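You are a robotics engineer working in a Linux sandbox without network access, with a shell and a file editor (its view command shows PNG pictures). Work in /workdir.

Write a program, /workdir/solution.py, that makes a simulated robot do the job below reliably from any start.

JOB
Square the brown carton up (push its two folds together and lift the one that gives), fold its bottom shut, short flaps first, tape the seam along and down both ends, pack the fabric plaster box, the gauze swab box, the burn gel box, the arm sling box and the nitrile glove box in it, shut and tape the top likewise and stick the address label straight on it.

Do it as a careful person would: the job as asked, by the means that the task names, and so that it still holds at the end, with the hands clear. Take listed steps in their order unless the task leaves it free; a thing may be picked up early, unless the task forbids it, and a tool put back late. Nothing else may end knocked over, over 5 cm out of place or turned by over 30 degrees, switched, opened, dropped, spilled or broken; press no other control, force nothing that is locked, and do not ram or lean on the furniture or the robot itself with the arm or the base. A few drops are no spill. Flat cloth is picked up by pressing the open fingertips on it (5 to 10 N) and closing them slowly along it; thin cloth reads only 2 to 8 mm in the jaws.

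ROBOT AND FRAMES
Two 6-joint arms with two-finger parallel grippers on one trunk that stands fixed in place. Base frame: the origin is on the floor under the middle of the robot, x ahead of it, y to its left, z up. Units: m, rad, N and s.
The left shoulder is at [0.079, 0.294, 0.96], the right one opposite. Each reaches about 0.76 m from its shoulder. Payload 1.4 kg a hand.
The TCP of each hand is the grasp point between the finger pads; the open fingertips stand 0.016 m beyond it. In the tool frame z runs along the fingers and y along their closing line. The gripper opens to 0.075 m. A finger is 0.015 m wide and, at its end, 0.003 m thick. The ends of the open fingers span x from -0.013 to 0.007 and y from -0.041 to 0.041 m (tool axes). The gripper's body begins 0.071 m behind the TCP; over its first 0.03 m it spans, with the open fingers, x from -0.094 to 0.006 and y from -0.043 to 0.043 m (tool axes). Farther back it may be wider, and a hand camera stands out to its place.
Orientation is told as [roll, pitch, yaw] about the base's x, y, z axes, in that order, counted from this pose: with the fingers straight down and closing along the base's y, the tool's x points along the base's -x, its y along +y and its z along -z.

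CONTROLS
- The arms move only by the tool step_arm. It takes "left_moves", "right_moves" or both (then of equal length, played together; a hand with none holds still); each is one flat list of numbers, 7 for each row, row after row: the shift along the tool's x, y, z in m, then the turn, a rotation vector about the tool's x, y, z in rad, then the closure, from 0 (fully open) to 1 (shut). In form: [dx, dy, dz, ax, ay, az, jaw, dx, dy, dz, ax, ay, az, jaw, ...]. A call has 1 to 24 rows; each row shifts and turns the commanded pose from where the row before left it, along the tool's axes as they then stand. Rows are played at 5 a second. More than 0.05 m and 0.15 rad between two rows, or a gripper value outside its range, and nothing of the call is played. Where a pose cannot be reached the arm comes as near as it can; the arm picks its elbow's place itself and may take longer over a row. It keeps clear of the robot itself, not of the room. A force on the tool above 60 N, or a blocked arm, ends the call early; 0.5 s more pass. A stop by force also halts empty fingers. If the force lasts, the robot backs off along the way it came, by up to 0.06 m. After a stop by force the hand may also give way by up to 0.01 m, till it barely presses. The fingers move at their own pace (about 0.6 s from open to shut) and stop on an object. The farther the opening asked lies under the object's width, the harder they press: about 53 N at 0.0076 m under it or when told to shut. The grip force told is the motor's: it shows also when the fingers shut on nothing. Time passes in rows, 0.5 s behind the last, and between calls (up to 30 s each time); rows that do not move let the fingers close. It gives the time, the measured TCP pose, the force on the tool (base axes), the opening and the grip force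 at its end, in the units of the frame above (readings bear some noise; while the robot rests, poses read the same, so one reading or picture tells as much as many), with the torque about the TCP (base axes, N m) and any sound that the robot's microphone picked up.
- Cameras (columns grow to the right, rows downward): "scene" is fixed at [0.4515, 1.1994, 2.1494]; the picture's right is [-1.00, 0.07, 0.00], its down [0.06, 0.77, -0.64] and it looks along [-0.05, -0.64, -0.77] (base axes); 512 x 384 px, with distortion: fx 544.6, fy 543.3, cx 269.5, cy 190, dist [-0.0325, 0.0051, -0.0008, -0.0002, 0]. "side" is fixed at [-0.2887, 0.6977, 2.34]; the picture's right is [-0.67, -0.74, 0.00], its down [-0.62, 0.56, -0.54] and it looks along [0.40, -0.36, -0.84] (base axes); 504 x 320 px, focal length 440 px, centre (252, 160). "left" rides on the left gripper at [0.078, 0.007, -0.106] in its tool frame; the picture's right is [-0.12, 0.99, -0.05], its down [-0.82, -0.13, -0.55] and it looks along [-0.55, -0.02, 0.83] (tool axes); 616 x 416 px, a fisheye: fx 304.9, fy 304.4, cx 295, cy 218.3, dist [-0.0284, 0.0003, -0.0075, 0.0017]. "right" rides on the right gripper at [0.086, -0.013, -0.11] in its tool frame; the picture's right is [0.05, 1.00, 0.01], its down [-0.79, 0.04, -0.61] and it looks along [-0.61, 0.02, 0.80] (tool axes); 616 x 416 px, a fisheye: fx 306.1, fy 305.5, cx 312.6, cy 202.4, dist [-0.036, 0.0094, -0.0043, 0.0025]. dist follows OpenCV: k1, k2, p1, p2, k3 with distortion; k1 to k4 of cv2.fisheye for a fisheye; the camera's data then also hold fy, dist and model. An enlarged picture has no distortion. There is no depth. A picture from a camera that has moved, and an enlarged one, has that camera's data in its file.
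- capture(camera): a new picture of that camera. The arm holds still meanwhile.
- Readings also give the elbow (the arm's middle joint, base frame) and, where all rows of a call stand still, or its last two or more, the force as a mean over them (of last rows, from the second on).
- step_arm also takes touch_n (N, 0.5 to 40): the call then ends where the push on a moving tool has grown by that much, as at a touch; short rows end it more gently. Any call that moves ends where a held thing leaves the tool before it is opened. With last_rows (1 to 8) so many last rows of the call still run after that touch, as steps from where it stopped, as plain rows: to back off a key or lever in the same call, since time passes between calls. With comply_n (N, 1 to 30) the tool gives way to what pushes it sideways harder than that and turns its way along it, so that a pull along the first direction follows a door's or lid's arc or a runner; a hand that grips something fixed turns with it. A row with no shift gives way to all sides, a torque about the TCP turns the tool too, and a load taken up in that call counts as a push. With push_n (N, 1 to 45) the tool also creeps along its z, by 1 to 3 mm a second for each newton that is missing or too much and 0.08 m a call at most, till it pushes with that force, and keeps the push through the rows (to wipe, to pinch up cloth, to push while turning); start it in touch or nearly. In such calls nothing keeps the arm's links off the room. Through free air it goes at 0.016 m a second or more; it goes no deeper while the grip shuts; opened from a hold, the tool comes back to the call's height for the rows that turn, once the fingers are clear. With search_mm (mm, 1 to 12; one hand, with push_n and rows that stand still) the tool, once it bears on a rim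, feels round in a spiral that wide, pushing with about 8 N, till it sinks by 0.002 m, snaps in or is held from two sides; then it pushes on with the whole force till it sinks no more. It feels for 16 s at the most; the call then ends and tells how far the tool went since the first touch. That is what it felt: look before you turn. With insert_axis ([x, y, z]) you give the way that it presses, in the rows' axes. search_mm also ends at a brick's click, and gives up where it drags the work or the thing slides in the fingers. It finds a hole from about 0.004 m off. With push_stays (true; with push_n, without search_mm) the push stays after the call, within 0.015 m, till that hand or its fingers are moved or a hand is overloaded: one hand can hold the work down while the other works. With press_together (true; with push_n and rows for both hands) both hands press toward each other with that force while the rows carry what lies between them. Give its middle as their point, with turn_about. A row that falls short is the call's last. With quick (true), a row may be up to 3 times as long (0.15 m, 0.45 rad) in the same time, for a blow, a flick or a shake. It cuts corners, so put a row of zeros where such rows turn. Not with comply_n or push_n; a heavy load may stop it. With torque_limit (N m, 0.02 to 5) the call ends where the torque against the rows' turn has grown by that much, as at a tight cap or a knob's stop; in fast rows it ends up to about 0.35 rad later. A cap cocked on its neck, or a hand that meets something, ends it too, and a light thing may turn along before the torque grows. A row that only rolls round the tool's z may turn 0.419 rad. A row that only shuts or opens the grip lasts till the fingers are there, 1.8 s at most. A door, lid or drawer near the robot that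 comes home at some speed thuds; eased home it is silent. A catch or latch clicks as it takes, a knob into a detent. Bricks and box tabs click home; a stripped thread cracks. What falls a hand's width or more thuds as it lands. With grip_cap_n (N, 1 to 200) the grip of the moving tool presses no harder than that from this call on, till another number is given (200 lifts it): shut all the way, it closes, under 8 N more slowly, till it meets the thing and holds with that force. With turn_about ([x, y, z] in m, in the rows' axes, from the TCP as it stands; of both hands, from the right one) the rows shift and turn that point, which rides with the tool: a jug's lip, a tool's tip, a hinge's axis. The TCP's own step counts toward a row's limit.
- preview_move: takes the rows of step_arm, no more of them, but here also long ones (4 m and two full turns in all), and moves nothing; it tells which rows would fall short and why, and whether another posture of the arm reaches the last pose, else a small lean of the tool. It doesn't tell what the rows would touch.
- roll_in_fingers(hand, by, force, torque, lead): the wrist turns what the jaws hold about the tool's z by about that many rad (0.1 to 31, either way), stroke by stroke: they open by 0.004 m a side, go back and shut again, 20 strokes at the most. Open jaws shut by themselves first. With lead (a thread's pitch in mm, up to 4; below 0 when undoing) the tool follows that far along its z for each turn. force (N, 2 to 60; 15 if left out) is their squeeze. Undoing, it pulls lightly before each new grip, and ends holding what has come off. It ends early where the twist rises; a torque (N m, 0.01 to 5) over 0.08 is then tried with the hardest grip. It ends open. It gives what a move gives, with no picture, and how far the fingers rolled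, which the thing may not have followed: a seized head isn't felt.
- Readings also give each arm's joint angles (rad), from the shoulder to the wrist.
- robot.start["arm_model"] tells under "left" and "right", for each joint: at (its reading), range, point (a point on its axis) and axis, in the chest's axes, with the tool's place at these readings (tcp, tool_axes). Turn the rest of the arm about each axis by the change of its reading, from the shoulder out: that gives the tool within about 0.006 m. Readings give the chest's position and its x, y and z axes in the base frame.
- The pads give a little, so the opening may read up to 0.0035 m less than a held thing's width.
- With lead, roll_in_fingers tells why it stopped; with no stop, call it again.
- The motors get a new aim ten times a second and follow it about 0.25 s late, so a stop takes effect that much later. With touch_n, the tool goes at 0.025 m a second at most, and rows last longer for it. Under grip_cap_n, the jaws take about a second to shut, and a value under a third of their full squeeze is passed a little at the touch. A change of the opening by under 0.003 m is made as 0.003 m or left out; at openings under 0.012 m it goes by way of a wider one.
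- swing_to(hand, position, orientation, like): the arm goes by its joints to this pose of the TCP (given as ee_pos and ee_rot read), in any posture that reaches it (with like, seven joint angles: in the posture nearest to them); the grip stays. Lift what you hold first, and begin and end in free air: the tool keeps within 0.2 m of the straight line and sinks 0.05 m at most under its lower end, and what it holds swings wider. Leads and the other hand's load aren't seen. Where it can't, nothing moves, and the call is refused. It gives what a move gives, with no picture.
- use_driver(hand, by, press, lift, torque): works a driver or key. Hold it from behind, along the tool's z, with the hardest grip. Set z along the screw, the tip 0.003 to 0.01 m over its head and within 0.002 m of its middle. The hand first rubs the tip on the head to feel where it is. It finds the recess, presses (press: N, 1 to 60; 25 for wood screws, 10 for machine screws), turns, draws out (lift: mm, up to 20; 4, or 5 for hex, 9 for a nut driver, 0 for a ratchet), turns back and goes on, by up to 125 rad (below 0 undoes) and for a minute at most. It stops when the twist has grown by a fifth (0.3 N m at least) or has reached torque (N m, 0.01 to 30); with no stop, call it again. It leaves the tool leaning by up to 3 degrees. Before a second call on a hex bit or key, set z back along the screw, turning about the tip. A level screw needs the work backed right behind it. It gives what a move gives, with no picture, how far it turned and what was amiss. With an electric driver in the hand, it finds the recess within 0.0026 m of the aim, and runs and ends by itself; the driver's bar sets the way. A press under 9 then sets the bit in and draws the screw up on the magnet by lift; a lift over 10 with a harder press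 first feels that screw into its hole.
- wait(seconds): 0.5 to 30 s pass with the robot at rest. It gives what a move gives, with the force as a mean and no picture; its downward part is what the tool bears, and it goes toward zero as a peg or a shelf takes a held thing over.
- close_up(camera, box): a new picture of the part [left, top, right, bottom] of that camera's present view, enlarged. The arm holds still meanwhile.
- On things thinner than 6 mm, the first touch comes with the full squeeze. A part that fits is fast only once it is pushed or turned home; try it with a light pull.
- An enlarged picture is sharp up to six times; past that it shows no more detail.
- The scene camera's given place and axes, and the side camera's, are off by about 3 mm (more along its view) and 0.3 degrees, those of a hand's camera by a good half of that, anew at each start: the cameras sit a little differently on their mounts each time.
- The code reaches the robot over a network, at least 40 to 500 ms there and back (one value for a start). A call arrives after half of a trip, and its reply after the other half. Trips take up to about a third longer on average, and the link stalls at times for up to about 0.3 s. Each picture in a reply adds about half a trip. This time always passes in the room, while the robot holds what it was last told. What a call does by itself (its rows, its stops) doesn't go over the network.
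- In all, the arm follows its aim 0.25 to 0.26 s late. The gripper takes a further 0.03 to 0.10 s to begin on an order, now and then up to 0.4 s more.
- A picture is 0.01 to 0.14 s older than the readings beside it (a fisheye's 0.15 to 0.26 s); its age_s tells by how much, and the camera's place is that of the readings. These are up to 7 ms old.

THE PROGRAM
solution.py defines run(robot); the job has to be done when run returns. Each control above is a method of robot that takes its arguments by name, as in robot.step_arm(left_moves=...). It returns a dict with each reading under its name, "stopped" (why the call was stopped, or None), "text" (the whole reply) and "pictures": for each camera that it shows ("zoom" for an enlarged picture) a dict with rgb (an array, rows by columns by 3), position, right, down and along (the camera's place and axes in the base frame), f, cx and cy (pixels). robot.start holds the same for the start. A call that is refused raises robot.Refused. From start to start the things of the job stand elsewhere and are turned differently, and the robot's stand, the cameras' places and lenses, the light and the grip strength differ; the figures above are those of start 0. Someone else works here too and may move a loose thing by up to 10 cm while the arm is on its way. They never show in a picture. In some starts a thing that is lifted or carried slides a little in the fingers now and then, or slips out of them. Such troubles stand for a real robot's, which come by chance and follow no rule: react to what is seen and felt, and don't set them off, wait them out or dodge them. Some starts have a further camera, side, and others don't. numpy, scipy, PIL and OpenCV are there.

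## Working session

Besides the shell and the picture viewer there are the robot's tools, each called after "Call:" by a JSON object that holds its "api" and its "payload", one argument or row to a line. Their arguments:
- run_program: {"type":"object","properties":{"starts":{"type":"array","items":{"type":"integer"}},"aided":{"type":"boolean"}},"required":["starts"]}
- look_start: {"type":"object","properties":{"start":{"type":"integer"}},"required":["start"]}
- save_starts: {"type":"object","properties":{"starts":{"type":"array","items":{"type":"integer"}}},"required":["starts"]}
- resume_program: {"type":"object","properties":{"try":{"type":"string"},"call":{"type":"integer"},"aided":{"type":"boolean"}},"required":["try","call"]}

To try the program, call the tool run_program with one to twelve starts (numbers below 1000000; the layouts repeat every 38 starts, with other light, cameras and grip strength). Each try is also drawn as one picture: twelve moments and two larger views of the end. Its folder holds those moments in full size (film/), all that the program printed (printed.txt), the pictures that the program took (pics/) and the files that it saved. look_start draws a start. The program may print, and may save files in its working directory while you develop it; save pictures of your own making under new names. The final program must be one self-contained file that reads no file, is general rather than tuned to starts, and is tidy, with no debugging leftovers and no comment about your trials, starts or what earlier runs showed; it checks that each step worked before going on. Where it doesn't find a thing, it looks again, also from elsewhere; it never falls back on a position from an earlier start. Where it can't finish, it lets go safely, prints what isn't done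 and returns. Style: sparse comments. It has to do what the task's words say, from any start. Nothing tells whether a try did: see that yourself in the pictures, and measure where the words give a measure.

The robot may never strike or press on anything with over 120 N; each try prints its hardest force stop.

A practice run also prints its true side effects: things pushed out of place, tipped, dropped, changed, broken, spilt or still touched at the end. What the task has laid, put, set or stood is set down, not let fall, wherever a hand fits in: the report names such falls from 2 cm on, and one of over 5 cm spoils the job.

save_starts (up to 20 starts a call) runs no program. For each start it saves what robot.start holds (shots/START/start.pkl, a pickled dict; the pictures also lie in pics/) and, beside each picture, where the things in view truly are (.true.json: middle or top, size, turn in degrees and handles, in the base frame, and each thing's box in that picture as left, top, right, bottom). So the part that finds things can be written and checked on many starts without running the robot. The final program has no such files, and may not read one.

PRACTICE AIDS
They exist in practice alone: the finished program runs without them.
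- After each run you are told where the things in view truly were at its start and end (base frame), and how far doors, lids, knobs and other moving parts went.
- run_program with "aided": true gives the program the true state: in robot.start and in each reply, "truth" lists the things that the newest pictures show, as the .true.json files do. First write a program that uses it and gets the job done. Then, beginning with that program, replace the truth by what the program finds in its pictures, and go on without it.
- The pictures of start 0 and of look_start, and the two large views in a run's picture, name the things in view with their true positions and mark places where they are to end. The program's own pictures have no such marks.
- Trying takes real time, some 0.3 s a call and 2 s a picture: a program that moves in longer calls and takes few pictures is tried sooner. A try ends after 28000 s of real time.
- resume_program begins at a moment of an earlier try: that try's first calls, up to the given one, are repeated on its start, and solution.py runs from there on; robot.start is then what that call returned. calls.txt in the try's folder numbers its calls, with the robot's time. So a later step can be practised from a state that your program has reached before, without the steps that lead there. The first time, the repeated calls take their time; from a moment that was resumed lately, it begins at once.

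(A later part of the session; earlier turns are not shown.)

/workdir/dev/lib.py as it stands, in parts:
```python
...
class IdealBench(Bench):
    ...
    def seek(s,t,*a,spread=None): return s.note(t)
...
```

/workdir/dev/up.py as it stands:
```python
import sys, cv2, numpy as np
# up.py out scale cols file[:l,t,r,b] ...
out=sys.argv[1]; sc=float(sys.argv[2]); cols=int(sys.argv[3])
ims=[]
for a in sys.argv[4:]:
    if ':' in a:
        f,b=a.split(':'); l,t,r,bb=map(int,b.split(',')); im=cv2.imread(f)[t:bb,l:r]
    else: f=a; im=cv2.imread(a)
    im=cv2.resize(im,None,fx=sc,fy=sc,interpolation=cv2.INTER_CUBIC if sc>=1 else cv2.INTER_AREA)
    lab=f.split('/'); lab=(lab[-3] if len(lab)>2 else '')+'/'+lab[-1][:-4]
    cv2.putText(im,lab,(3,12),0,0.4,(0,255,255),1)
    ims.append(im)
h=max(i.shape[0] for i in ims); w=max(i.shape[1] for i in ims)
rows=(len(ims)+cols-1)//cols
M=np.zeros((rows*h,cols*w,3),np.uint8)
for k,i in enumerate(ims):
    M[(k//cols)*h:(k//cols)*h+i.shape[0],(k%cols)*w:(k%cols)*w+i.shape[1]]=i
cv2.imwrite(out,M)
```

```bash
cd /workdir && awk '/== 2 /,/== 3 /' runs/131_start138/log.txt | grep -v "SQ meet" | cut -c1-150; dev/who 131_start138 200 214 170;  dev/who 131_start138 258 268 170; grep "SQ" runs/131_start140/log.txt | head -15 | cut -c1-150
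```

```text
== 2 square the carton call 172 t=249 real 505 cpu 77
184 SEE carton confirm:179<__init__:52 siri 44/91 d 2,-2,-1/0 sh=1  ERR 0,-2,-1/0 sh2 
185 SQ plant l gap 7.7 h 3.8 ac -1 F -0.3,0.7 | r gap 7.8 h 2.7 ac 2 F -0.4,-0.9 | table 7.2 12.6
188 SQ plant l gap 5.9 h 3.8 ac -4 F -0.7,3.1 | r gap 7.5 h 2.7 ac -7 F 0.9,3.4 | table -2.8 -3.7
200 SQ open l gap 9.4 h 2.7 ac -4 F -10.4,-2.9 | r gap -11.4 h 5.5 ac -10 F 9.0,-4.4 | dist -1.9
201 SQ open l gap 4.3 h 10.2 ac 1 F -13.0,-0.3 | r gap -11.3 h 69.0 ac -16 F 12.0,1.7 | dist -2.1
202 SQ open l gap -0.4 h 13.8 ac 3 F -13.9,-3.5 | r gap -20.4 h 77.6 ac -17 F 11.6,-3.1 | dist -14.8
203 SQ open l gap -32.5 h 10.8 ac -4 F -3.8,-1.9 | r gap -56.2 h 139.0 ac -8 F 1.1,-1.1 | dist -61.2
204 SQ open l gap -66.0 h 7.4 ac -8 F -1.7,-1.8 | r gap -84.5 h 156.2 ac -11 F 1.2,0.2 | dist -105.4
205 SQ open l gap -71.6 h 7.8 ac -8 F -2.0,-1.1 | r gap -138.2 h 148.4 ac -12 F 0.1,0.3 | dist -157.5
219 MISS carton push_folds:135<square:153 scsi 29/76 d 6,107,0/-5 sh=36 
225 SEE carton seek:169<find:175 scsi 41/87 d 1,4,0/0 sh=70 
238 SEE carton confirm:179<__init__:52 siscri 44/74 d 0,-6,-1/0 sh=73 bt=2 ERR -1,-1,0/0 sh72 
239 SQ plant l gap 7.5 h 3.8 ac -1 F 0.1,-0.2 | r gap 8.3 h 1.1 ac 2 F -1.3,-1.3 | table 5.6 152.7
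243 SQ plant l gap 6.4 h 3.8 ac -3 F -0.6,2.8 | r gap 8.3 h 1.1 ac -2 F 0.5,-0.0 | table -3.3 141.7
258 SQ open l gap -7.9 h 5.1 ac -8 F -0.2,-2.9 | r gap -28.2 h -5.3 ac -9 F -1.5,-2.2 | dist -35.9
259 SQ open l gap -16.8 h 17.7 ac -5 F -1.5,-0.4 | r gap -42.8 h 9.1 ac -9 F 0.1,-0.0 | dist -54.7
260 SQ open l gap -27.0 h 16.8 ac -6 F 0.3,-0.1 | r gap -97.0 h 10.2 ac -5 F 1.7,2.1 | dist -103.5
273 SEE carton push_folds:135<square:153 scsi 40/56 d -3,-14,0/-4 sh=77 lb=2 lt=2
286 SEE carton confirm:179<__init__:52 siscri 39/82 d 0,-4,0/0 sh=79 lb=2 lt=2 ERR 3,33,0/0 sh92 
287 SQ plant l gap 8.7 h 3.8 ac 1 F -0.1,-0.1 | r gap 8.1 h -0.4 ac -2 F 0.4,0.6 | table 7.9 157.3
291 SQ plant l gap 7.1 h 3.8 ac -2 F -0.3,1.4 | r gap 4.6 h -0.4 ac -1 F 0.2,-0.0 | table -3.0 145.7
306 SQ open l gap -6.4 h 7.0 ac -6 F -0.6,-1.4 | r gap -36.8 h 0.7 ac -6 F 3.1,2.7 | dist -39.1
307 SQ open l gap -14.5 h 19.6 ac -0 F -0.4,-0.2 | r gap -100.8 h 3.1 ac -8 F 0.4,1.0 | dist -100.9
320 SEE carton push_folds:135<square:153 scsi 38/59 d 25,-2,0/12 sh=74 lb=3 lt=3
336 MISS carton confirm:179<__init__:52 siri 37/91 d 0,-3,1/0 sh=76 lb=3 lt=3 ERR -3,40,1/0 sh92 
342 MISS carton seek:169<find:175 siri 35/90 d 0,1,1/0 sh=74 lb=2 lt=3 rt=-2 ERR -4,44,2/0 sh92 
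352 SEE carton seek:169<find:175 sisc 49/81 d -2,0,0/0 sh=92 lt=3 ERR -2,1,0/0 sh92 
352 TROUBLE the carton is no longer where it was confirm:181<__init__:52<push_folds:127<square:153<square_up:121<persist:29
362 SEE carton review:201 scsi 49/84 d 0,0,0/0 sh=92 ft=-2 lt=3
== 3 make room call 366 t=606 real 897 cpu 121
200 move:62 l[507 266 754] g0.0 F[2.1 10.4 -2.9] e[0 -4 4] r[506 -124 758] g0.0 F[3.3 -8.9 -4.4] e[3 2 6]
201 move:62 l[512 261 761] g0.0 F[-0.5 13. -0.3] e[-5 -10 -2] r[500 -124 822] g0.0 F[0. -12. 1.7] e[9 14 20]
202 move:62 l[514 257 765] g0.0 F[1.6 13.9 -3.5] e[-7 -5 -5] r[500 -115 830] g0.0 F[3.6 -11.6 -3.1] e[9 5 11]
203 move:62 l[509 228 758] g0.0 F[-1. 3.7 -1.9] e[0 1 -2] r[508 -80 891] g0.0 F[2.5 -1.1 -1.1] e[1 -5 0]
204 move:62 l[505 194 754] g0.0 F[-0.1 1.7 -1.8] e[4 4 1] r[504 -51 908] g0.0 F[0.9 -1.1 0.2] e[4 -2 3]
205 move:62 l[504 189 755] g0.0 F[-0.7 2. -1.1] e[5 3 1] r[504 2 900] g0.0 F[1.2 -0.1 0.3] e[4 -3 4]
206 overbend:118 r[501 15 884] g0.0 F[1.2 0.6 2.6] e[7 2 13]
207 overbend:119 l[506 188 755] g0.0 F[0.7 -1. -0.2] e[3 3 1]
208 withdraw:187 l[506 297 782] g0.0 F[-0.5 0.5 0.4] e[1 -1 1]
209 overbend:121 r[489 45 836] g0.0 F[-2.1 -2.6 4.9] e[19 17 26]
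210 wait overbend:122 
211 overbend:123 r[505 -49 909] g0.0 F[0.2 0.4 -1. ] e[3 1 5]
212 withdraw:187 l[505 304 791] g0.0 F[-0.6 0.2 0.2] e[1 0 0]
213 withdraw:187 r[512 -64 945] g0.0 F[-0. 0.2 0.2] e[1 0 4]
258 move:62 l[522 285 755] g0.0 F[1.8 0. -2.9] e[6 14 2] r[497 37 892] g0.0 F[2.6 1.3 -2.2] e[9 -5 8]
259 move:62 l[525 279 764] g0.0 F[-0.9 1.6 -0.4] e[2 8 -9] r[499 51 906] g0.0 F[0.7 -0.1 -0. ] e[9 -5 4]
260 move:62 l[523 268 763] g0.0 F[1.3 -0.4 -0.1] e[3 12 -8] r[507 105 907] g0.0 F[-1.4 -1.6 2.1] e[5 -6 -3]
261 overbend:118 r[507 116 887] g0.0 F[0.4 0.4 3.2] e[6 1 8]
262 overbend:119 l[525 275 758] g0.0 F[1.7 -1.6 -0.2] e[1 5 -3]
263 withdraw:187 l[503 417 813] g0.0 F[0.5 0.4 0.3] e[0 -1 0]
264 overbend:121 r[515 163 867] g0.0 F[-2.3 -1.9 6.2] e[3 -4 -11]
265 wait overbend:122 
266 overbend:123 r[507 50 916] g0.0 F[0.5 0.5 -0.7] e[0 1 0]
267 withdraw:187 l[504 425 822] g0.0 F[-0.3 0.1 -0.1] e[0 -1 -1]
268 withdraw:187 r[507 43 933] g0.0 F[-0.3 -0.2 0. ] e[3 -1 7]
203 SQ plant l gap 5.9 h 3.8 ac -1 F 0.1,-0.0 | r gap 8.4 h 2.7 ac 1 F 0.7,0.5 | table 7.2 15.6
205 SQ plant l gap 7.6 h 3.8 ac -4 F -0.8,3.1 | r gap 7.5 h 2.7 ac -5 F 1.0,2.9 | table -1.3 -2.4
206 SQ meet l gap 7.3 h 4.2 ac -3 F -2.2,5.4 | r gap 8.2 h 4.0 ac -6 F -1.2,-2.9 | dist 15.5
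207 SQ meet l gap 7.4 h 4.1 ac -3 F -2.1,5.2 | r gap 8.0 h 8.2 ac -6 F -1.0,-2.2 | dist 15.4
208 SQ meet l gap 7.4 h 4.1 ac -3 F -2.1,5.2 | r gap 5.4 h 9.6 ac -6 F -0.9,-2.1 | dist 12.8
209 SQ meet l gap 7.4 h 4.1 ac -3 F -2.1,5.2 | r gap 1.6 h 11.5 ac -5 F -0.1,-0.3 | dist 9.1
210 SQ meet l gap 7.4 h 4.1 ac -3 F -2.1,5.2 | r gap -1.9 h 12.9 ac -3 F 0.5,0.8 | dist 5.5
211 SQ meet l gap 7.4 h 4.1 ac -3 F -2.1,5.2 | r gap -3.4 h 11.7 ac -1 F 1.1,1.6 | dist 4.1
212 SQ meet l gap 7.4 h 4.1 ac -3 F -2.1,5.2 | r gap -3.6 h 9.5 ac -0 F 1.6,2.0 | dist 3.8
213 SQ open l gap 8.7 h 0.6 ac -8 F -10.2,-3.4 | r gap -7.6 h 11.1 ac -4 F 8.7,-3.2 | dist 1.2
214 SQ open l gap 0.1 h 3.2 ac -8 F -12.0,-2.1 | r gap -8.4 h 80.3 ac -5 F 11.8,2.8 | dist -0.3
215 SQ open l gap 0.9 h 2.1 ac -8 F -14.8,-3.7 | r gap -8.2 h 81.1 ac -4 F 14.2,2.2 | dist 1.0
216 SQ open l gap -4.8 h 13.5 ac -19 F -11.6,0.4 | r gap -17.1 h 131.1 ac 5 F 6.2,1.2 | dist -2.2
217 SQ open l gap -5.4 h 15.1 ac -20 F -16.3,0.7 | r gap -15.3 h 132.0 ac 6 F 10.2,2.5 | dist -1.0
218 SQ open l gap -4.7 h 14.2 ac -21 F -20.0,-1.5 | r gap -14.7 h 131.6 ac 5 F 13.9,3.9 | dist 0.4
```

```bash
cd /workdir && cat src/50_handling.py; dev/who 131_start143 165 180 170
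```

```text
# ---------------------------------------------------------------- taking and laying

HANDY = 14.0


def least(costs):
    return np.unravel_index(costs.argmin(), costs.shape)


def grasp_costs(rig, thing, places, room, gap=None):
    """Costs by place, hand and hold. The first obstacle is what the thing rests on."""
    holds, dislike = thing.holds()
    obstacles = room and eased(room[:1], 0.01) + room[1:] + TRUNK
    return np.stack([unease(hand, places[..., None, :, :] @ holds, obstacles, gap or thing.opening) + dislike
                     for hand in rig.hands], axis=-2)


def find_place(rig, bench, thing, first, then, room, shunned=()):
    """Where to lay a thing, given what each grasp costs before and after. Returns the place, the grasp and the cost."""
    places = bench.places(np.arange(-thing.half_turn, thing.half_turn, np.pi / 12)) @ pose((thing.T[2, 3] - bench.table) * Z)
    balls = placed(places, thing.balls())
    clear = clearance(balls, room[1:], 0.04)
    margin = bench.margin(balls[:, balls[0, :, 2] - balls[0, :, 3] < bench.table + 0.005]).min(axis=1)
    cost = 4 * (1 - clear / 0.04) ** 2 + 3 * norm((places - thing.T)[:, :3, 3]) + 3 * (margin < 0.03)
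    cost += sum(2.0 * (clearance(balls, other.blocks()) < 0.02) for other in shunned)
    fit_ones = (clear > 0.012) & (bench.margin(places[:, :3, 3]) > 0.04) & (margin > 0)
    if not fit_ones.any():
        return thing.T, None, np.inf
    places, cost = places[fit_ones], cost[fit_ones]
    for obstacles, most, chance in (([], 300, 3), (room, 1, 0)):
        grasps = grasp_costs(rig, thing, places, obstacles)
        total = cost + (grasps + first).min(axis=(1, 2)) + (grasps + then).min(axis=(1, 2))
        keep = np.argsort(total + chance * np.random.default_rng(0).random(len(total)))[:most]
        places, cost = places[keep], cost[keep]
    return places[0], least(grasps[keep[0]] + first), total.min()


def take(rig, bench, thing, grasp):
    hand, hold = rig.hands[grasp[0]], thing.holds()[0][grasp[1]]
    make_way(rig, rig.other(hand), bench.room())
    hover(rig, hand, thing.T @ hold, bench.room(), thing.opening)
    thing = bench.confirm(thing)
    reach(rig, hand, thing.T @ hold, bench.room(), thing.opening)
    gap = rig.grip(hand, 0) if thing.mass else rig.grip_gently(hand, thing.size[1])
    if abs(gap + 0.001 - thing.size[1]) > 0.006:
        bench.lost.add(thing.name)
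        raise Failed("the %s was not gripped" % thing.name)
    hand.carry(thing, hold)
    rig.go(hand, shifted(hand.goal.T, 0.015 * Z), speed=0.04)
    withdraw(rig, hand, bench.room(), way=Z)
    if thing.mass:
        rig.go(hand, shifted(hand.goal.T, 0.015 * Z), speed=0.05, rest=2)
        hand.load = (np.clip(hand.weigh(hand.load[1]), 0.6 * thing.mass, 1.5 * thing.mass), hand.load[1])
    return hand


def set_down(rig, hand, most):
    """Lower what the hand holds till it bears, and ease the pressure."""
    start, free = hand.goal.T, np.clip(hand.miss[2], -0.004, 0.002)
    for down in np.arange(0.004, most + 0.001, 0.004):
        if hand.miss[2] < free - 0.005:
            break
        rig.go(hand, shifted(start, -down * Z), speed=0.02)
    hand.carry()
    rig.go(hand, shifted(hand.goal.T, -hand.miss), speed=0.04, rest=2)


def lay(rig, bench, hand, place):
    thing, room = replace(hand.thing, T=place), bench.room()
    hover(rig, hand, place @ hand.hold, room, way=Z)
    bench.see_held(hand)
    reach(rig, hand, shifted(place, 0.005 * Z) @ hand.hold, room, way=Z)
    set_down(rig, hand, 0.008)
    bench.note(thing)
    rig.grip(hand, min(hand.gap + (0.03 if thing.mass else 0.011), OPEN_WIDTH))
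    withdraw(rig, hand, bench.room(), way=Z)


def shove(rig, bench, thing, spot, step, down, lean, outcome=None):
    """Set shut fingertips on a spot, pressing down with a force, and take the thing a step along the table."""
    moved, room = replace(thing, T=shifted(thing.T, step) if outcome is None else outcome), bench.room(thing)
    stations = [(touching(place, clinging(lean)), eased(room[:1] + state.blocks(), 0.008) + room[1:] + eased(TRUNK, -0.012))
                for place, state in ((spot, thing), (spot + step, moved))]
    way, cost, hand = min(((*best_way(hand, stations, 0, steady=20), hand) for hand in rig.hands), key=lambda plan: plan[1])
    start, end = feasible(way, cost, "reach the " + thing.name)
    make_way(rig, rig.other(hand), bench.room())
    reach(rig, hand, shifted(start, 0.025 * Z), bench.room(), 0, way=Z)
    bench.confirm(thing)
    rig.go(hand, start, Aim(start, 0, -down * Z), Aim(end, 0, down * (unit(step) / 2 - Z)), shifted(end, 0.004 * Z), speed=0.04)
    bench.note(moved)
    withdraw(rig, hand, bench.room(), way=Z)
    return bench.seek(moved)


def draw_nearer(rig, bench, box):
    """Press on a box's nearer end and slide it towards the shoulder; it swings round behind the fingertips."""
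    shoulder = min((hand.base for hand in rig.hands), key=lambda base: norm(base - box.T[:3, 3]))
    spot = min(at(box.T, box.size * [(0.25, 0, 0.5), (-0.25, 0, 0.5)]), key=lambda point: norm(point - shoulder))
    steps = turn(Z, vec(0, 0.4, -0.4, 0.8, -0.8)) @ unit((shoulder - spot) * (1, 1, 0)) * vec(0.1, 0.07, 0.04)[:, None, None]
    steps = steps.reshape(-1, 3)
    swept = np.concatenate([placed(shifted(box.T, share * steps), box.balls()) for share in (0.5, 1)], axis=1)
    return shove(rig, bench, box, spot, steps[clearance(swept, bench.others(box), 0.025).argmax()], 4, 1.15)


def bring_within_reach(rig, bench):
    for _ in range(3):
        for box in bench.boxes:
            if grasp_costs(rig, box, box.T, [bench.top]).min() > 100:
                passes(draw_nearer, rig, bench, box)


def relay(rig, bench, thing, *options):
    """Lay a thing on a free place. Each option tells the next grasp's costs and what else to avoid; the first that can be had counts."""
    first = grasp_costs(rig, thing, thing.T, bench.room(thing))
    for then, avoided in options:
        place, grasp, cost = find_place(rig, bench, thing, first, then, bench.room(thing) + avoided)
        if cost < 100:
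            return lay(rig, bench, take(rig, bench, thing, grasp), place)
    raise NoRoom("there is no room to move the " + thing.name)


def free_up(rig, bench, box):
    """Move a neighbour that keeps the hands from a box, or else draw the box out."""
    for other in (*bench.boxes, bench.gun):
        costs = grasp_costs(rig, box, box.T, bench.room(box, other))
        hand, hold = least(costs)
        needed = rig.hands[hand].obstacle(box.T @ box.holds()[0][hold], OPEN_WIDTH)
        if costs.min() < 100 and passes(relay, rig, bench, other, (0, bench.kept_free(other) + [low_part(needed, bench)])):
            return
    draw_nearer(rig, bench, box)


def low_part(cluster, bench):
    return Cluster(cluster.balls[cluster.balls[:, 2] - cluster.balls[:, 3] < bench.table + 0.065] + (0, 0, 0, 0.008))


def put_aside(rig, bench, thing, then, briefly=False):
    """Get a thing out of the way and fit for the next grasp, if need be by passing it to the other hand."""
    first = grasp_costs(rig, thing, thing.T, bench.room(thing)).min(axis=1, keepdims=True)
    if first.min() > 100 and isinstance(thing, Box):
        free_up(rig, bench, thing)
    else:
        relay(rig, bench, thing, (then, bench.kept_free(thing)), *briefly * [(then, [])], (1e4 * (first < 100), []))


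def fetch(rig, bench, thing, then):
    """Take a thing with a grasp that costs little afterwards, laying it down in between if need be. Returns the grasp."""
    for limit in (HANDY, 100, 100, 100):
        thing = bench.things[thing.name]
        total = grasp_costs(rig, thing, thing.T, bench.room(thing)) + then
        if total.min() < min(limit + then.min(), 100):
            take(rig, bench, thing, least(total))
            return least(total)
        put_aside(rig, bench, thing, then, True)
    raise Failed("the %s cannot be taken as needed" % thing.name)


def bring(rig, bench, thing, places, costs):
    """Bring a thing to one of the places, whose costs are given by place, hand and hold."""
    hand, hold = fetch(rig, bench, thing, feasible(costs.min(axis=0), costs.min(), "lay down the " + thing.name))
    lay(rig, bench, rig.hands[hand], places[costs[:, hand, hold].argmin()])


def put_back(rig, bench, hand, then=0):
    """Lay what a hand holds where it came from or, if it is in the way there, on the nearest free place."""
    thing, room = hand.thing, bench.room() + bench.kept_free(hand.thing)
    first = np.full((2, len(thing.holds()[0])), 1e4)
    first[rig.hands.index(hand), norm((thing.holds()[0] - hand.hold).reshape(-1, 16)).argmin()] = 0
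    if clearance(placed(thing.T[None], thing.balls()), room[1:])[0] < 0:
        place, _, cost = find_place(rig, bench, thing, first, then, room)
        if cost < 100:
            return lay(rig, bench, hand, place)
    return lay(rig, bench, hand, thing.T)


def stand_clear(rig, bench):
    passes(make_way, rig, rig.right, bench.room())
    for hand in rig.hands:
        make_way(rig, hand, bench.room())


def let_go(rig, bench):
    """Take both hands off the work and park them. Only the label, which would stick anywhere, stays in hand."""
    def loosen(hand):
        if hand.emptied:
            bench.note(replace(hand.thing, T=shifted(hand.thing.T, (hand.T - hand.thing.T)[:3, 3] * (1, 1, 0))))
            bench.lost.add(hand.thing.name)
            hand.carry()
        if not hand.thing and hand.busy:
            rig.grip(hand, min(hand.gap + 0.03, OPEN_WIDTH))
        withdraw(rig, hand, bench.room() + [rig.other(hand).obstacle()], way=Z if hand.thing else 0.3 * Z - hand.T[:3, 2])

    def park(hand):
        if isinstance(hand.thing, (Box, Gun)):
            put_back(rig, bench, hand)
        make_way(rig, hand, bench.room())

    passes(rig.move, {hand: [hand.T] for hand in rig.hands}, 0.04, but=Failed)
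    for _ in range(3):
        hands = sorted(rig.hands, key=lambda hand: hand.thing is not None)
        if all([passes(step, hand, but=Failed) for step, hand in product((loosen, park), hands)]):
            return
165 travel:139 r[616 -351 811] g0.0 F[-0. 0. -0.7] e[3 0 3]
166 travel:149 r[695 -241 817] g0.0 F[1. 0.1 -0.6] e[3 0 1]
167 reach:181 r[696 -240 806] g0.0 F[0.2 0.2 -0.1] e[3 -1 1]
168 reach:182 r[699 -240 804] g0.0 F[0.3 0.1 -0.6] e[0 -1 2]
169 reach:182 r[698 -241 804] g0.0 F[-0.3 0.1 -0.2] e[0 0 2]
170 reach:182 r[699 -241 804] g0.0 F[0.6 0.1 -0.9] e[-1 0 2]
173 shove:91 r[623 -218 776] g0.0 F[-1.1 -0. -0.3] e[9 -1 10]
174 withdraw:187 r[631 -217 819] g0.0 F[-0.9 -0.1 0.7] e[0 -2 3]
179 travel:149 r[439 -248 948] g0.0 F[-0.4 0.1 0.3] e[4 0 0]
180 peek:144 r[439 -249 948] g75.0 F[-0.3 -0.2 0.2] e[5 1 0]
```

```bash
cd /workdir && dev/who 131_start143 66 104 150; grep -n "def clinging" -A12 src/*.py | cut -c1-200; python3 dev/up.py view/a.png 1 2 runs/131_start143/fit/73.jpg runs/131_start143/fit/109.jpg runs/131_start143/fit/172.jpg runs/131_start143/fit/249.jpg
```

```text
66 swing_to survey:53 
67 travel:149 l[182 503 1018] g75.0 F[0.4 0.2 -1.5] e[-1 0 2]
68 travel:139 r[216 -336 1022] g0.0 F[1.5 -0.8 -1.7] e[1 2 0]
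70 travel:149 r[696 -231 819] g0.0 F[-0.3 -0.2 0.3] e[0 2 -2]
71 reach:181 r[696 -231 807] g0.0 F[0.5 0.1 -0.4] e[0 1 -1]
74 shove:91 r[584 -241 774] g0.0 F[-0.6 -0. -0.4] e[14 1 11]
75 withdraw:187 r[598 -238 819] g0.0 F[-0.7 -0. 0.3] e[0 -2 2]
82 travel:149 r[696 -234 819] g0.0 F[0.4 0. -0.1] e[1 0 0]
83 reach:181 r[697 -235 803] g0.0 F[1.1 0.1 -1.1] e[1 1 3]
84 reach:182 r[694 -236 802] g0.0 F[0.8 -0.1 -0.8] e[3 2 4]
85 reach:182 r[696 -236 805] g0.0 F[0.2 -0.1 -0.6] e[1 2 1]
86 reach:182 r[699 -235 806] g0.0 F[0.5 -0.1 -0.9] e[-1 1 0]
89 shove:91 r[590 -244 779] g0.0 F[-0.5 -0. -0.2] e[8 0 6]
90 withdraw:187 r[595 -243 820] g0.0 F[-0.4 -0.1 0.7] e[3 -1 2]
97 travel:149 r[696 -235 819] g0.0 F[0.1 -0. 0.3] e[2 -1 -1]
98 reach:181 r[696 -235 804] g0.0 F[0.8 0. -0.5] e[2 -1 2]
99 reach:182 r[697 -236 806] g0.0 F[0.2 -0. -0.3] e[1 1 1]
102 shove:91 r[590 -244 775] g0.0 F[-0.1 0.1 -1.1] e[9 -1 11]
103 withdraw:187 r[597 -243 819] g0.0 F[-0.8 0. 0.4] e[2 -2 3]
src/40_plan.py:26:def clinging(lean):
src/40_plan.py-27-    """Tool axes whose fingertips do not slip on a level face, as the fingers' smooth front edges do."""
src/40_plan.py-28-    axes = facing(-Z, lean)
src/40_plan.py-29-    return axes[np.abs(axes[:, 2, 0]) < 0.5]
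src/40_plan.py-30-
src/40_plan.py-31-
src/40_plan.py-32-def touching(place, axes, point=TIP):
src/40_plan.py-33-    """Tool poses that bring a point of the tool to a place."""
src/40_plan.py-34-    return pose(place, axes) @ pose(-np.asarray(point))
src/40_plan.py-35-
src/40_plan.py-36-
src/40_plan.py-37-def pinches(places, closing, step=0.12):
src/40_plan.py-38-    """Tool poses at the places that close along a direction."""
```

```bash
cd /workdir && cat src/47_bench.py; grep -n "class Box" -B2 -A45 src/45_things.py
```

```text
# ---------------------------------------------------------------- finding the things

IN_HAND = vec(0.004, 0.004, 0.004, 0.04, 0.04, 0.04)


def corners_of(parts, margin=0.0):
    return np.vstack([replace(part, size=part.size + 2 * margin).corners for part in parts])


class Bench:
    """What is known of the table and the things on it."""

    def __init__(self, rig, views, points):
        self.rig, self.things, self.walls, self.zones, self.packed = rig, {}, [], {}, {}
        self.lost, self.label = set(), None
        self.area = Block(pose((0.6, 0, 0.8)), vec(1.0, 1.9, 0.8))
        self.table = np.percentile(points[np.all(np.abs(points - (0.45, 0, 0.75)) < (0.3, 0.6, 0.15), axis=1), 2], 25) - 0.015
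        flat = Carton(pose(axes=aim(X, -Y)), rad(2))
        flat = self.discover(views, replace(flat, T=shifted(flat.T, -flat.folds_at().mean(axis=0))), 0.9, (0.006, 0.006, 0.006, 0.02))
        self.table = lowest(flat)

        chart = Chart(views, self.area, self.table, TRUNK, 0.02)
        tints = chart.tones[(chart.weights > 0.02) & (norm(chart.points - flat.T[:3, 3]) < 0.3), 1:]
        tint = np.median(tints[tints[:, 1] - tints[:, 0] > 0.12], axis=0)
        self.discover(views, replace(TABLE, colour=Colour(0.85 * tint, 1.3 * tint, 0.04)), 0.6, (0.01, 0.01, 0.001, 0.02))
        self.set_table(self.things.pop(TABLE.name))

        self.discover(views, LEAFLET, 0.8, (0.015, 0.015, 0.001, 0.04))
        self.discover(views, FEEDER, 1.2, (0.006, 0.006, 0.002, 0.08))
        self.discover(views, GUN, np.pi, (0.006, 0.006, 0.002, 0.05))
        for box in BOXES:
            self.discover(views, box, np.pi / 2, (0.005, 0.005, 0.002, 0.1, 0, 0, 0.03))

    def set_table(self, top):
        """The table stands in a corner, with walls behind it and at its right end."""
        self.area = Block(top.T, top.size + 0.8 * Z)
        self.top = Block(pose((*top.T[:2, 3], self.table - 0.05), top.T[:3, :3]), top.size + 0.1 * Z)
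        self.walls = [Block(top.T @ pose(side * (top.size / 2 + 0.05)), 3 - 2.9 * np.abs(side)) for side in (X, -Y)]
        choose_parking(self.rig, self.walls)

    @property
    def carton(self):
        return self.things[Carton.name]

    @property
    def gun(self):
        return self.things[GUN.name]

    @property
    def boxes(self):
        return [thing for thing in self.things.values() if isinstance(thing, Box)]

    def note(self, thing):
        self.things[thing.name] = thing
        return thing

    def others(self, *things):
        left_out = [thing.name for thing in (*things, *(hand.thing for hand in self.rig.hands)) if thing]
        return [block for name, thing in self.things.items() if name not in left_out for block in thing.blocks()]

    def room(self, *things):
        """All obstacles but the given things and those in the hands, the table first."""
        return [self.top, *self.walls, *self.others(*things)]

    def kept_free(self, thing):
        return [zone for user, zones in self.zones.items() if user != thing.name for zone in zones]

    def margin(self, points):
        """How far points are inside the table's edges."""
        return (self.top.size / 2 - np.abs(at(inv(self.top.T), points[..., :3])))[..., :2].min(axis=-1)

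    def places(self, yaws, step=0.025):
        """Level frames all over the part of the table that is within reach."""
        spots = np.array(list(product(np.arange(0.22, 0.7, step), np.arange(-0.75, 0.75, step), [self.table])))
        return pose(spots[self.margin(spots) > 0.03, None], turn(Z, yaws)).reshape(-1, 4, 4)

    def fitted(self, views, thing, spread, expected=False):
        """The thing as the pictures show it, and how sure that is: 1 is enough. Where it is expected, its colour counts less."""
        hiders = self.others(thing) + TRUNK
        found, support = fit(views, thing, np.asarray(spread), hiders)
        share = max(found.colour.share(some, found, hiders) for some in [views] + expected * [[view] for view in views])
        if DEBUG: DEBUG(self, views, thing, found, support, share)
        if isinstance(thing, Box) and min(hider.distance(found.T[:3, 3]) for hider in hiders) < 0.004:
            return found, 0.0
        return found, support * np.clip(np.sqrt(share / 0.5) / thing.enough, expected / thing.ample, 1 / thing.needed)

    def likeliest(self, views, guesses, spread, expected=False):
        """The best of the guesses; a near tie goes to the first."""
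        fits = [self.fitted(views, guess, spread, expected) for guess in guesses]
        return max(fits, key=lambda pair: pair[1] * (1.05 if pair is fits[0] else 1))

    def candidates(self, views, thing, most_yaw):
        """Where on the table the thing may be, as it now stands but turned by up to so much."""
        thing = resting(thing, pose(axes=thing.T[:3, :3]), self.table)
        corners = corners_of(thing.painted())
        radius, low, high = norm(corners[:, :2]).max(), corners[:, 2].min(), corners[:, 2].max()
        cell = 0.005 if radius < 0.18 else 0.01
        levels = np.linspace(low, high, 3) if high - low > 0.07 else [min(part.corners[:, 2].max() for part in thing.painted())]
        charts = [Chart(views, self.area, level, self.others(thing) + TRUNK, cell) for level in levels]
        for T in search(charts, thing.colour, thing.painted(), np.arange(-most_yaw, most_yaw, 1.5 * cell / radius)):
            yield replace(thing, T=T @ thing.T)

    def discover(self, views, thing, most_yaw, spread):
        """Find a thing for the first time."""
        for side in (1, -1, 0):
            found, sure = self.likeliest(views, self.candidates(views, thing, most_yaw), spread)
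            if sure >= 1:
                return self.note(replace(found, colour=found.colour.learnt(views, found, self.others(found) + TRUNK)))
            if side and LEAFLET.name in self.things:
                views += self.peek(replace(found, T=pose(at(self.area.T, (0, 0.35 * side, 0.03)))))
        raise Failed("the %s is not to be found" % thing.name)

    def pictures(self, guesses, margin):
        """Enlarged pictures of a thing from the cameras that have the best view of it."""
        points, hiders = edges_of(guesses[0].shape())[:, :3], self.others(guesses[0]) + TRUNK
        corners = np.vstack([corners_of(guess.shape(), margin) for guess in guesses])
        shares = {name: self.rig.camera(name).sees(points, hiders).mean() for name in (*self.rig.fixed, "left", "right")}
        views, total = [], 0.0
        for name in sorted(shares, key=lambda name: -shares[name] - 0.3 * (name in self.rig.fixed)):
            if shares[name] > 0.25 and total < 1.2:
                views.append(self.rig.look(name, corners))
                total += shares[name]
        return [view for view in views if view]

    def peek(self, thing):
        """Bring an empty hand's camera to where it has a new view of a thing. Returns the whole picture in a list."""
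        middle, points, room = thing.T[:3, 3], edges_of(thing.shape())[::3, :3], self.room()
        eyes = middle + np.array([turn(Z, bearing) @ vec(-out, 0, up) for bearing, (out, up)
                                  in product(np.arange(-1.8, 1.81, 0.45), ((0.1, 0.3), (0.22, 0.28), (0.33, 0.26)))])
        cameras = np.array([pose(eye, aim(middle - eye, Z) @ turn(Z, np.arange(12) * np.pi / 6) @ turn(X, -0.3)) for eye in eyes])
        hidden = [np.any([hider.hides(eye, points) for hider in self.others(thing)], axis=0).mean() for eye in eyes]
        plans = []
        for hand in self.rig.hands:
            T = cameras @ inv(hand.mount)
            cost = unease(hand, T, room + TRUNK + [self.rig.other(hand).obstacle()], OPEN_WIDTH, 0.05)
            cost += (20 * vec(*hidden) + 8 * (norm(eyes - hand.lens.T[:3, 3]) < 0.12))[:, None] + 100 * hand.busy
            plans.append((cost.min(), hand, T.reshape(-1, 4, 4)[cost.argmin()]))
        cost, hand, T = min(plans, key=lambda plan: plan[0])
        if cost >= 100:
            return []
        travel(self.rig, hand, T, room)
        self.rig.grip(hand, OPEN_WIDTH)
        return [self.rig.look(hand.name)]

    def glance(self, *guesses, spread=None, wary=True):
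        """Look at a thing where it should be, without moving. Returns it as it is, or None."""
        spread = guesses[0].spread if spread is None else spread
        views = self.pictures(guesses, 0.01 + 2 * spread[0])
        found, sure = self.likeliest(views, guesses, spread, True)
        if spread[0] > 0.008:
            found, sure = self.fitted(views, found, 0.5 * spread, True)
        return found if sure >= 1 + wary * found.wariness else None

    def seek(self, *guesses, spread=None):
        """Search the table for a thing, if need be from other places."""
        spread = guesses[0].spread if spread is None else spread
        for attempt in range(4):
            if attempt:
                self.peek(guesses[0])
            if attempt == 1:
                guesses += tuple(guesses[0].postures())
            near = Block(pose(guesses[0].T[:3, 3]), vec(0.45, 0.45 + 0.3 * attempt, 0.1)).corners
            views = [self.rig.look(name, near) for name in self.rig.fixed] + [self.rig.look(hand.name) for hand in self.rig.hands]
            views = [view for view in views if view]
            candidates = [candidate for guess in guesses for candidate in self.candidates(views, guess, guess.half_turn)]
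            best, sure = self.likeliest(views, [guesses[0], *candidates], spread)
            found = sure > 0.7 and self.glance(best, spread=spread, wary=attempt < 2)
            if found:
                return self.note(found)
        raise Failed("the %s is not to be found" % guesses[0].name)

    def find(self, *guesses, spread=None):
        return self.note(self.glance(*guesses, spread=spread) or self.seek(*guesses, spread=spread))

    def confirm(self, thing):
        """Find a thing again just before it is touched."""
        found = self.find(thing)
        if np.any(vec(*apart(found.T, thing.T)) > (0.015, 0.15)):
            raise Moved("the %s is no longer where it was" % thing.name)
        return found

    def gauge(self, flaps):
        """Measure the angles of some of the carton's flaps."""
        views = self.pictures([self.carton, replace(self.carton, folds={})], 0.015)
        for flap in flaps:
            self.note(self.carton.gauged(flap, views, self.others(Carton) + TRUNK))
        return [self.carton.folds.get(flap, 0.0) for flap in flaps]

    def see_held(self, hand):
        """Check how a thing sits in the fingers."""
        found = self.glance(replace(hand.thing, T=hand.T @ inv(hand.hold)), spread=IN_HAND)
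        if found:
            hand.hold = inv(found.T) @ hand.T

    def review(self):
        """Look how the carton is now, and whether the other loose things are still where they were."""
        carton, spread = self.carton, doubt(0.014, 0.1, 0.1, 0.1)
        upper = [(name, end) for name, end in FLAPS if end * carton.T[2, 2] > 0.7 and end not in carton.taped]
        self.find(carton, replace(carton, folds={**carton.folds, **dict.fromkeys(upper, 0)}), spread=spread)
        if upper:
            self.gauge(upper)
        while self.lost:
            thing = self.things[self.lost.pop()]
            if not passes(self.seek, thing, but=Failed) and isinstance(thing, Box) and norm((thing.T - carton.T)[:2, 3]) < 0.2:
                self.note(replace(thing, T=pose(carton.T[:3, 3])))
        views = [self.rig.look(name) for name in (*self.rig.fixed, "left", "right")]
        for thing in (self.gun, *self.boxes):
            hiders, points = self.others(thing) + TRUNK, edges_of(thing.painted())[:, :3]
            clear = [view for view in views if view.sees(points, hiders).mean() > 0.7]
            if clear and thing.colour.share(clear, thing, hiders) < 0.2:
                self.find(thing)
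72-
73-
74:class Box(Thing):
75-    opening, least_gap, half_turn, needed = OPEN_WIDTH, 0.015, np.pi / 2, 0.42
76-
77-    def holds(self):
78-        """Tool poses across the box's width, in its frame, and how much each is disliked."""
79-        along, tilt = np.array(list(product((0, 0.14, 0.28, -0.22), np.arange(-8, 4) * 0.15))).T
80-        holds = pose(along[:, None] * self.size * X + (self.size[2] / 2 - 0.003) * Z, turn(Y, tilt) @ DOWN)
81-        return np.vstack([holds, pose(axes=turn(Z, np.pi)) @ holds]), np.tile(2 * np.abs(along) + np.sin(tilt) ** 2, 2)
82-
83-    def balls(self):
84-        radius = self.size[2] / 2
85-        x, y, _ = np.maximum(self.size / 2 - 0.8 * radius, 0)
86-        return np.vstack([string((-x, side, 0), (x, side, 0), radius, 3) for side in (-y, y)])
87-
88-    def varied(self, x):
89-        return replace(self, T=nudged(self.T, x[:6]), coloured=[Block(pose(), self.size * (1 + np.sum(x[6:])))])
90-
91-    def postures(self):
92-        return [replace(self, coloured=[Block(pose(), self.size[[0, 2, 1]])])]
93-
94-
95-class Gun(Thing):
96-    """The tape gun lies on its side: x runs to its nose, z up from the middle of the roll."""
97-    opening, least_gap, half_turn, ample = 0.06, 0.011, np.pi, 0.4
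98-
99-    def holds(self):
100-        """Those with the tool's x to the nose are fit for taping."""
101-        tilt, flip = np.array(list(product((0.2, 0.35, 0.05, -0.15, 0.55, 0.75, -0.35), (1, -1)))).T
102-        return pose((-0.05, -0.017, -0.004), [aim(-Z + np.tan(t) * X, f * X) for t, f in zip(tilt, flip)]), 4 * (tilt - 0.2) ** 2
103-
104-    def balls(self):
105-        return np.vstack([string((-0.14, -0.017, 0), (-0.04, -0.017, 0), 0.017, 5), string((0.1, -0.04, 0), (0.125, -0.045, 0), 0.033, 2),
106-                          [(*(ROLL + 0.026 * turn(Z, k * np.pi / 4) @ X), 0.033) for k in range(8)]])
107-
108-
109-class Label(Thing):
110-    """x runs from the free end to the end that rests on the feeder."""
111-    opening, least_gap, half_turn = 0.04, -np.inf, np.pi / 2
112-
113-    def holds(self):
114-        bearing, flip = np.array(list(product(np.arange(-0.9, 0.91, 0.15), (1, -1)))).T
115-        return pose((-0.045, 0, 0), [aim(turn(Z, b) @ X, f * turn(Z, b) @ Y) for b, f in zip(bearing, flip)]), 3 * bearing ** 2
116-
117-    def balls(self):
118-        return np.vstack([string((-0.02, y, 0), (0.04, y, -0.025), 0.01, 3) for y in (-0.024, 0.024)])
119-
```

View /workdir/view/a.png

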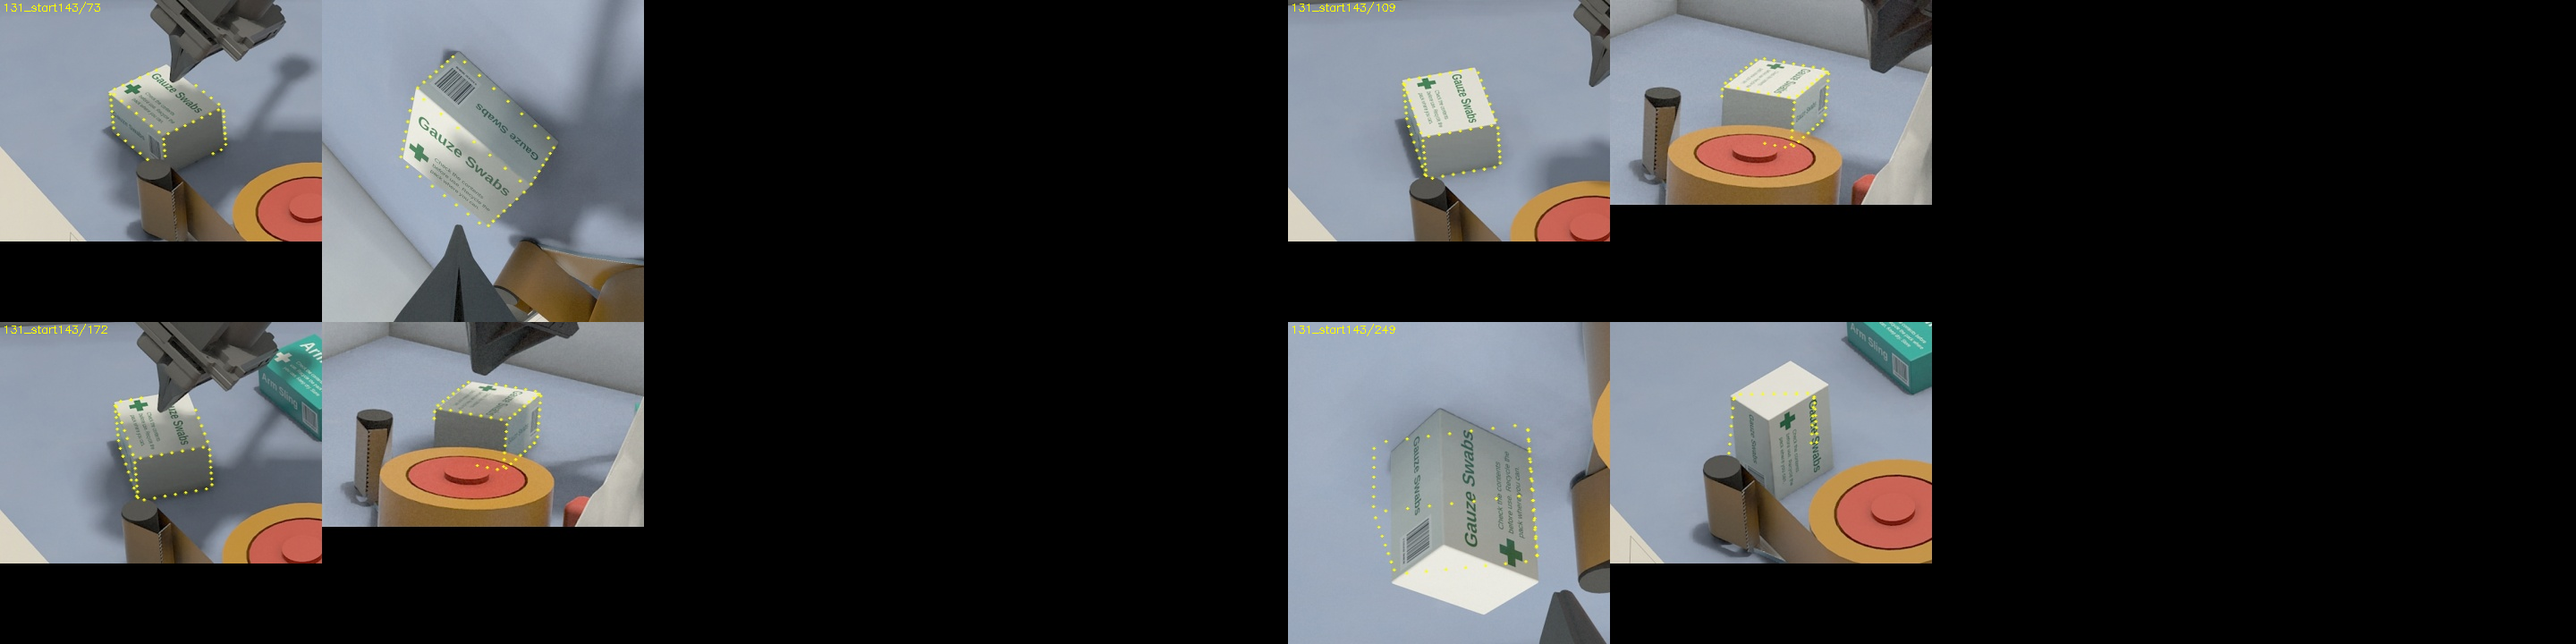

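```bash
cd /workdir && sed -n 1,75p src/40_plan.py; grep -l "draw_nearer\|shove:9" runs/1[0-3]*/log.txt | while read f; do echo $f $(grep -v carton $f | grep -c "seek.*shove"); done
```

```text
# ---------------------------------------------------------------- planning

TRUNK = [Block(pose((-0.07, 0, 0.86)), (0.44, 0.9, 0.1)), Block(pose((-0.07, 0, 0.45)), (0.36, 0.36, 0.8)),
         Block(pose((-0.044, 0.01, 1.3)), (0.08, 0.09, 0.8))]


def all_axes(step=0.22):
    """Tool axes spread evenly over the directions from straight down to a little above level."""
    out = []
    for tilt in np.arange(0, 1.75, step):
        for bearing in np.linspace(0, 2 * np.pi, max(1, round(2 * np.pi * np.sin(tilt) / step)), endpoint=False):
            lean = turn(turn(Z, bearing) @ Y, -tilt) @ DOWN
            out += list(lean @ turn(Z, np.arange(20) * np.pi / 10))
    return np.array(out)


ANY_AXES = all_axes()


def facing(direction, within):
    return ANY_AXES[ANY_AXES[:, :, 2] @ unit(direction) > np.cos(within)]


def clinging(lean):
    """Tool axes whose fingertips do not slip on a level face, as the fingers' smooth front edges do."""
    axes = facing(-Z, lean)
    return axes[np.abs(axes[:, 2, 0]) < 0.5]


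def touching(place, axes, point=TIP):
    """Tool poses that bring a point of the tool to a place."""
    return pose(place, axes) @ pose(-np.asarray(point))


def pinches(places, closing, step=0.12):
    """Tool poses at the places that close along a direction."""
    axes = aim(closing, vec(0.31, 0.47, 0.83))[:, [1, 2, 0]] @ turn(Y, np.arange(0, 2 * np.pi, step))
    axes = np.vstack([axes, axes @ turn(Z, np.pi)])
    return pose(np.reshape(places, (-1, 1, 3)), axes).reshape(-1, 4, 4)


def unease(hand, T, obstacles, gap, room=0.015):
    """Cost of tool poses for being near joint limits or obstacles; over 100 where they cannot be taken."""
    if T.size > 16 * 6000 and len(T) > 1:
        return np.concatenate([unease(hand, part, obstacles, gap, room) for part in np.array_split(T, 2)])
    q, margin = hand.joints(T)
    cost = np.where(margin > 0.05, 0.03 / np.maximum(margin, 0.05) ** 1.5 + 0.05 * norm(q[..., 4:]) ** 2, 1e4)
    usable = cost < 100
    if obstacles and usable.any():
        clear = hand.clearance(q[usable], obstacles, gap, room)
        cost[usable] += 4 * (1 - clear / room) ** 2 + 100 * (clear < 0)
    return cost


def best_way(hand, stations, gap, liking=0.0, room=0.015, steady=3.0):
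    """One pose from each station's (poses, obstacles), turning little between them. Returns the poses and their cost."""
    total, trail, last = None, [], None
    for T, obstacles in stations:
        if not len(T):
            return [], np.inf
        cost = unease(hand, T, obstacles, gap, room) + liking
        keep = np.argsort(cost)[:400]
        T, cost = T[keep], cost[keep]
        if last is None:
            total, back = cost, None
        else:
            turning = cdist(T[:, :3, :3].reshape(-1, 9), last[:, :3, :3].reshape(-1, 9)) / np.sqrt(2)
            through = total + steady * turning * (1 + 3 * turning)
            total, back = cost + through.min(axis=1), through.argmin(axis=1)
        trail.append((T, back))
        last = T
    k, way = total.argmin(), []
    for T, back in trail[::-1]:
runs/112_start111/log.txt 0
runs/112_start80/log.txt 0
runs/117_start114/log.txt 2
runs/117_start119/log.txt 0
runs/117_start124/log.txt 0
runs/117_start126/log.txt 0
runs/125_start119/log.txt 0
runs/129_start122/log.txt 2
runs/129_start123/log.txt 0
runs/129_start129/log.txt 1
runs/129_start130/log.txt 1
runs/129_start135/log.txt 0
runs/131_start129/log.txt 1
runs/131_start135/log.txt 0
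runs/131_start140/log.txt 1
runs/131_start141/log.txt 0
runs/131_start143/log.txt 9
```

```bash
cd /workdir && grep -n "def plan_view" -A22 dev/lib.py | cut -c1-260; cat dev/t_dry.py | cut -c1-260; cat runs/129_start122/log.txt | cut -c1-200; ls runs/129_start122
```

```text
210:def plan_view(w,title='',zones=True,extra=()):
211-    im=np.full((250,420,3),255,np.uint8); f=lambda P:np.c_[190-P[:,1]*270,255-P[:,0]*270].astype(np.int32)
212-    def blk(b,col):
213-        if isinstance(b,Cluster): [cv2.circle(im,tuple(map(int,f(p[None])[0])),int(p[3]*270),col,1) for p in b.balls[::3]]
214-        else: cv2.polylines(im,[cv2.convexHull(f(b.edges()[:,:3] if isinstance(b,Drum) else b.corners))],True,col,1)
215-    for z in sum(w.zones.values(),[])*zones: blk(z,(200,230,200))
216-    for b in (w.top,TRUNK[0]): blk(b,(0,0,0))
217-    for t in w.things.values():
218-        for b in t.blocks(): blk(b,(255,0,0) if isinstance(t,Box) else (0,0,255) if isinstance(t,Gun) else (60,110,160))
219-        if isinstance(t,Box): cv2.putText(im,t.name[0],tuple(map(int,f(t.T[None,:3,3])[0]+(-4,4))),0,.4,(0,0,0))
220-    for b in extra: blk(b,(255,0,255))
221-    for h in w.rig.hands: cv2.circle(im,tuple(map(int,f(h.base[None])[0])),5,(0,0,0),-1); cv2.circle(im,tuple(map(int,f(h.base[None])[0])),int(.6*270),(200,200,200),1)
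222-    cv2.putText(im,str(title),(2,14),0,.5,(0,0,0)); return im
223-def explain():
224-    _bw=globals()['best_way']
225-    def bw(h,st,gap,*a,**k):
226-        way,c=_bw(h,st,gap,*a,**k)
227-        if c>100:
228-            bad=[i for i,T in enumerate(way) if unease(h,T[None],st[i][1],gap)[0]>100]; print(callers(),round(c),'stations',bad,'of',len(st),[len(s[0]) for s in st] if not way else '','nobs',len(st[0][1]))
229-            if bad: why(h,[way[i] for i in bad[-2:]],[st[i][1] for i in bad[-2:]],gap)
230-        return way,c
231-    globals()['best_way']=bw
from lib import *
def g(T): return '%d,%d,%d'%(*(T[:2,3]*100).round(),round(np.degrees(yaw_of(T[:,0]))))
def dry(st,upto=99,J=None):
    w=IdealBench(st,J); b=w.rig; t0=time.time(); NOTES.clear(); out=''; words='layout'; lay_=None
    try:
        bring_within_reach(b,w); lay_=Layout(b,w); out=' '.join(g(T) for T in (lay_.folding[-1],lay_.taping[-1],lay_.folding[1],lay_.taping[1],lay_.rest))
        for k,(words,step) in enumerate(steps_of(b,w,lay_)[:upto]):
            pickle.dump((b,w,lay_,k),open(f'/tmp/dry_{st}.pkl','wb')); step()
        res='OK'; out=''
    except Failed as e: res='FAIL %s: %s @%s'%(words,str(e).replace('there is no room to ','NR '),where(e))+(' '+tried())*('choose_ground' in where(e))
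    print(st,out,res,b.n,'%ds'%(time.time()-t0),*sorted(set(n.split('<')[0]+n[-9:] for n in NOTES))[:3],flush=True)
if __name__=='__main__':
    from multiprocessing import Pool
    with Pool(int(os.environ.get("P",2)),maxtasksperchild=1) as p: p.starmap(dry,[(st,int(sys.argv[2]) if len(sys.argv)>2 else 99) for st in eval(sys.argv[1])],1)
73 SEE gauze s confirm:179<shove:90 scri 51/82 d 0,-2,0/1 ERR [-7 -3 -1]/1 tilt0
81 SEE gauze s seek:169<shove:94 scri 63/75 d 0,0,0/0 ERR [-7 -1 -2]/0 tilt0
88 SEE gauze s confirm:179<shove:90 scri 66/76 d 0,-1,0/0 ERR [-7 -2 -2]/0 tilt0
96 SEE gauze s seek:169<shove:94 risc 73/90 d 0,0,0/0 ERR [-8 -4 -3]/1 tilt0
FAILED there is no room to turn the tape gun round place_gun:101<__init__:25 
calls.txt
ck_cal.pkl
film
film.png
fit
log.txt
pics
printed.txt
solution.py
views.pkl
who.txt
```

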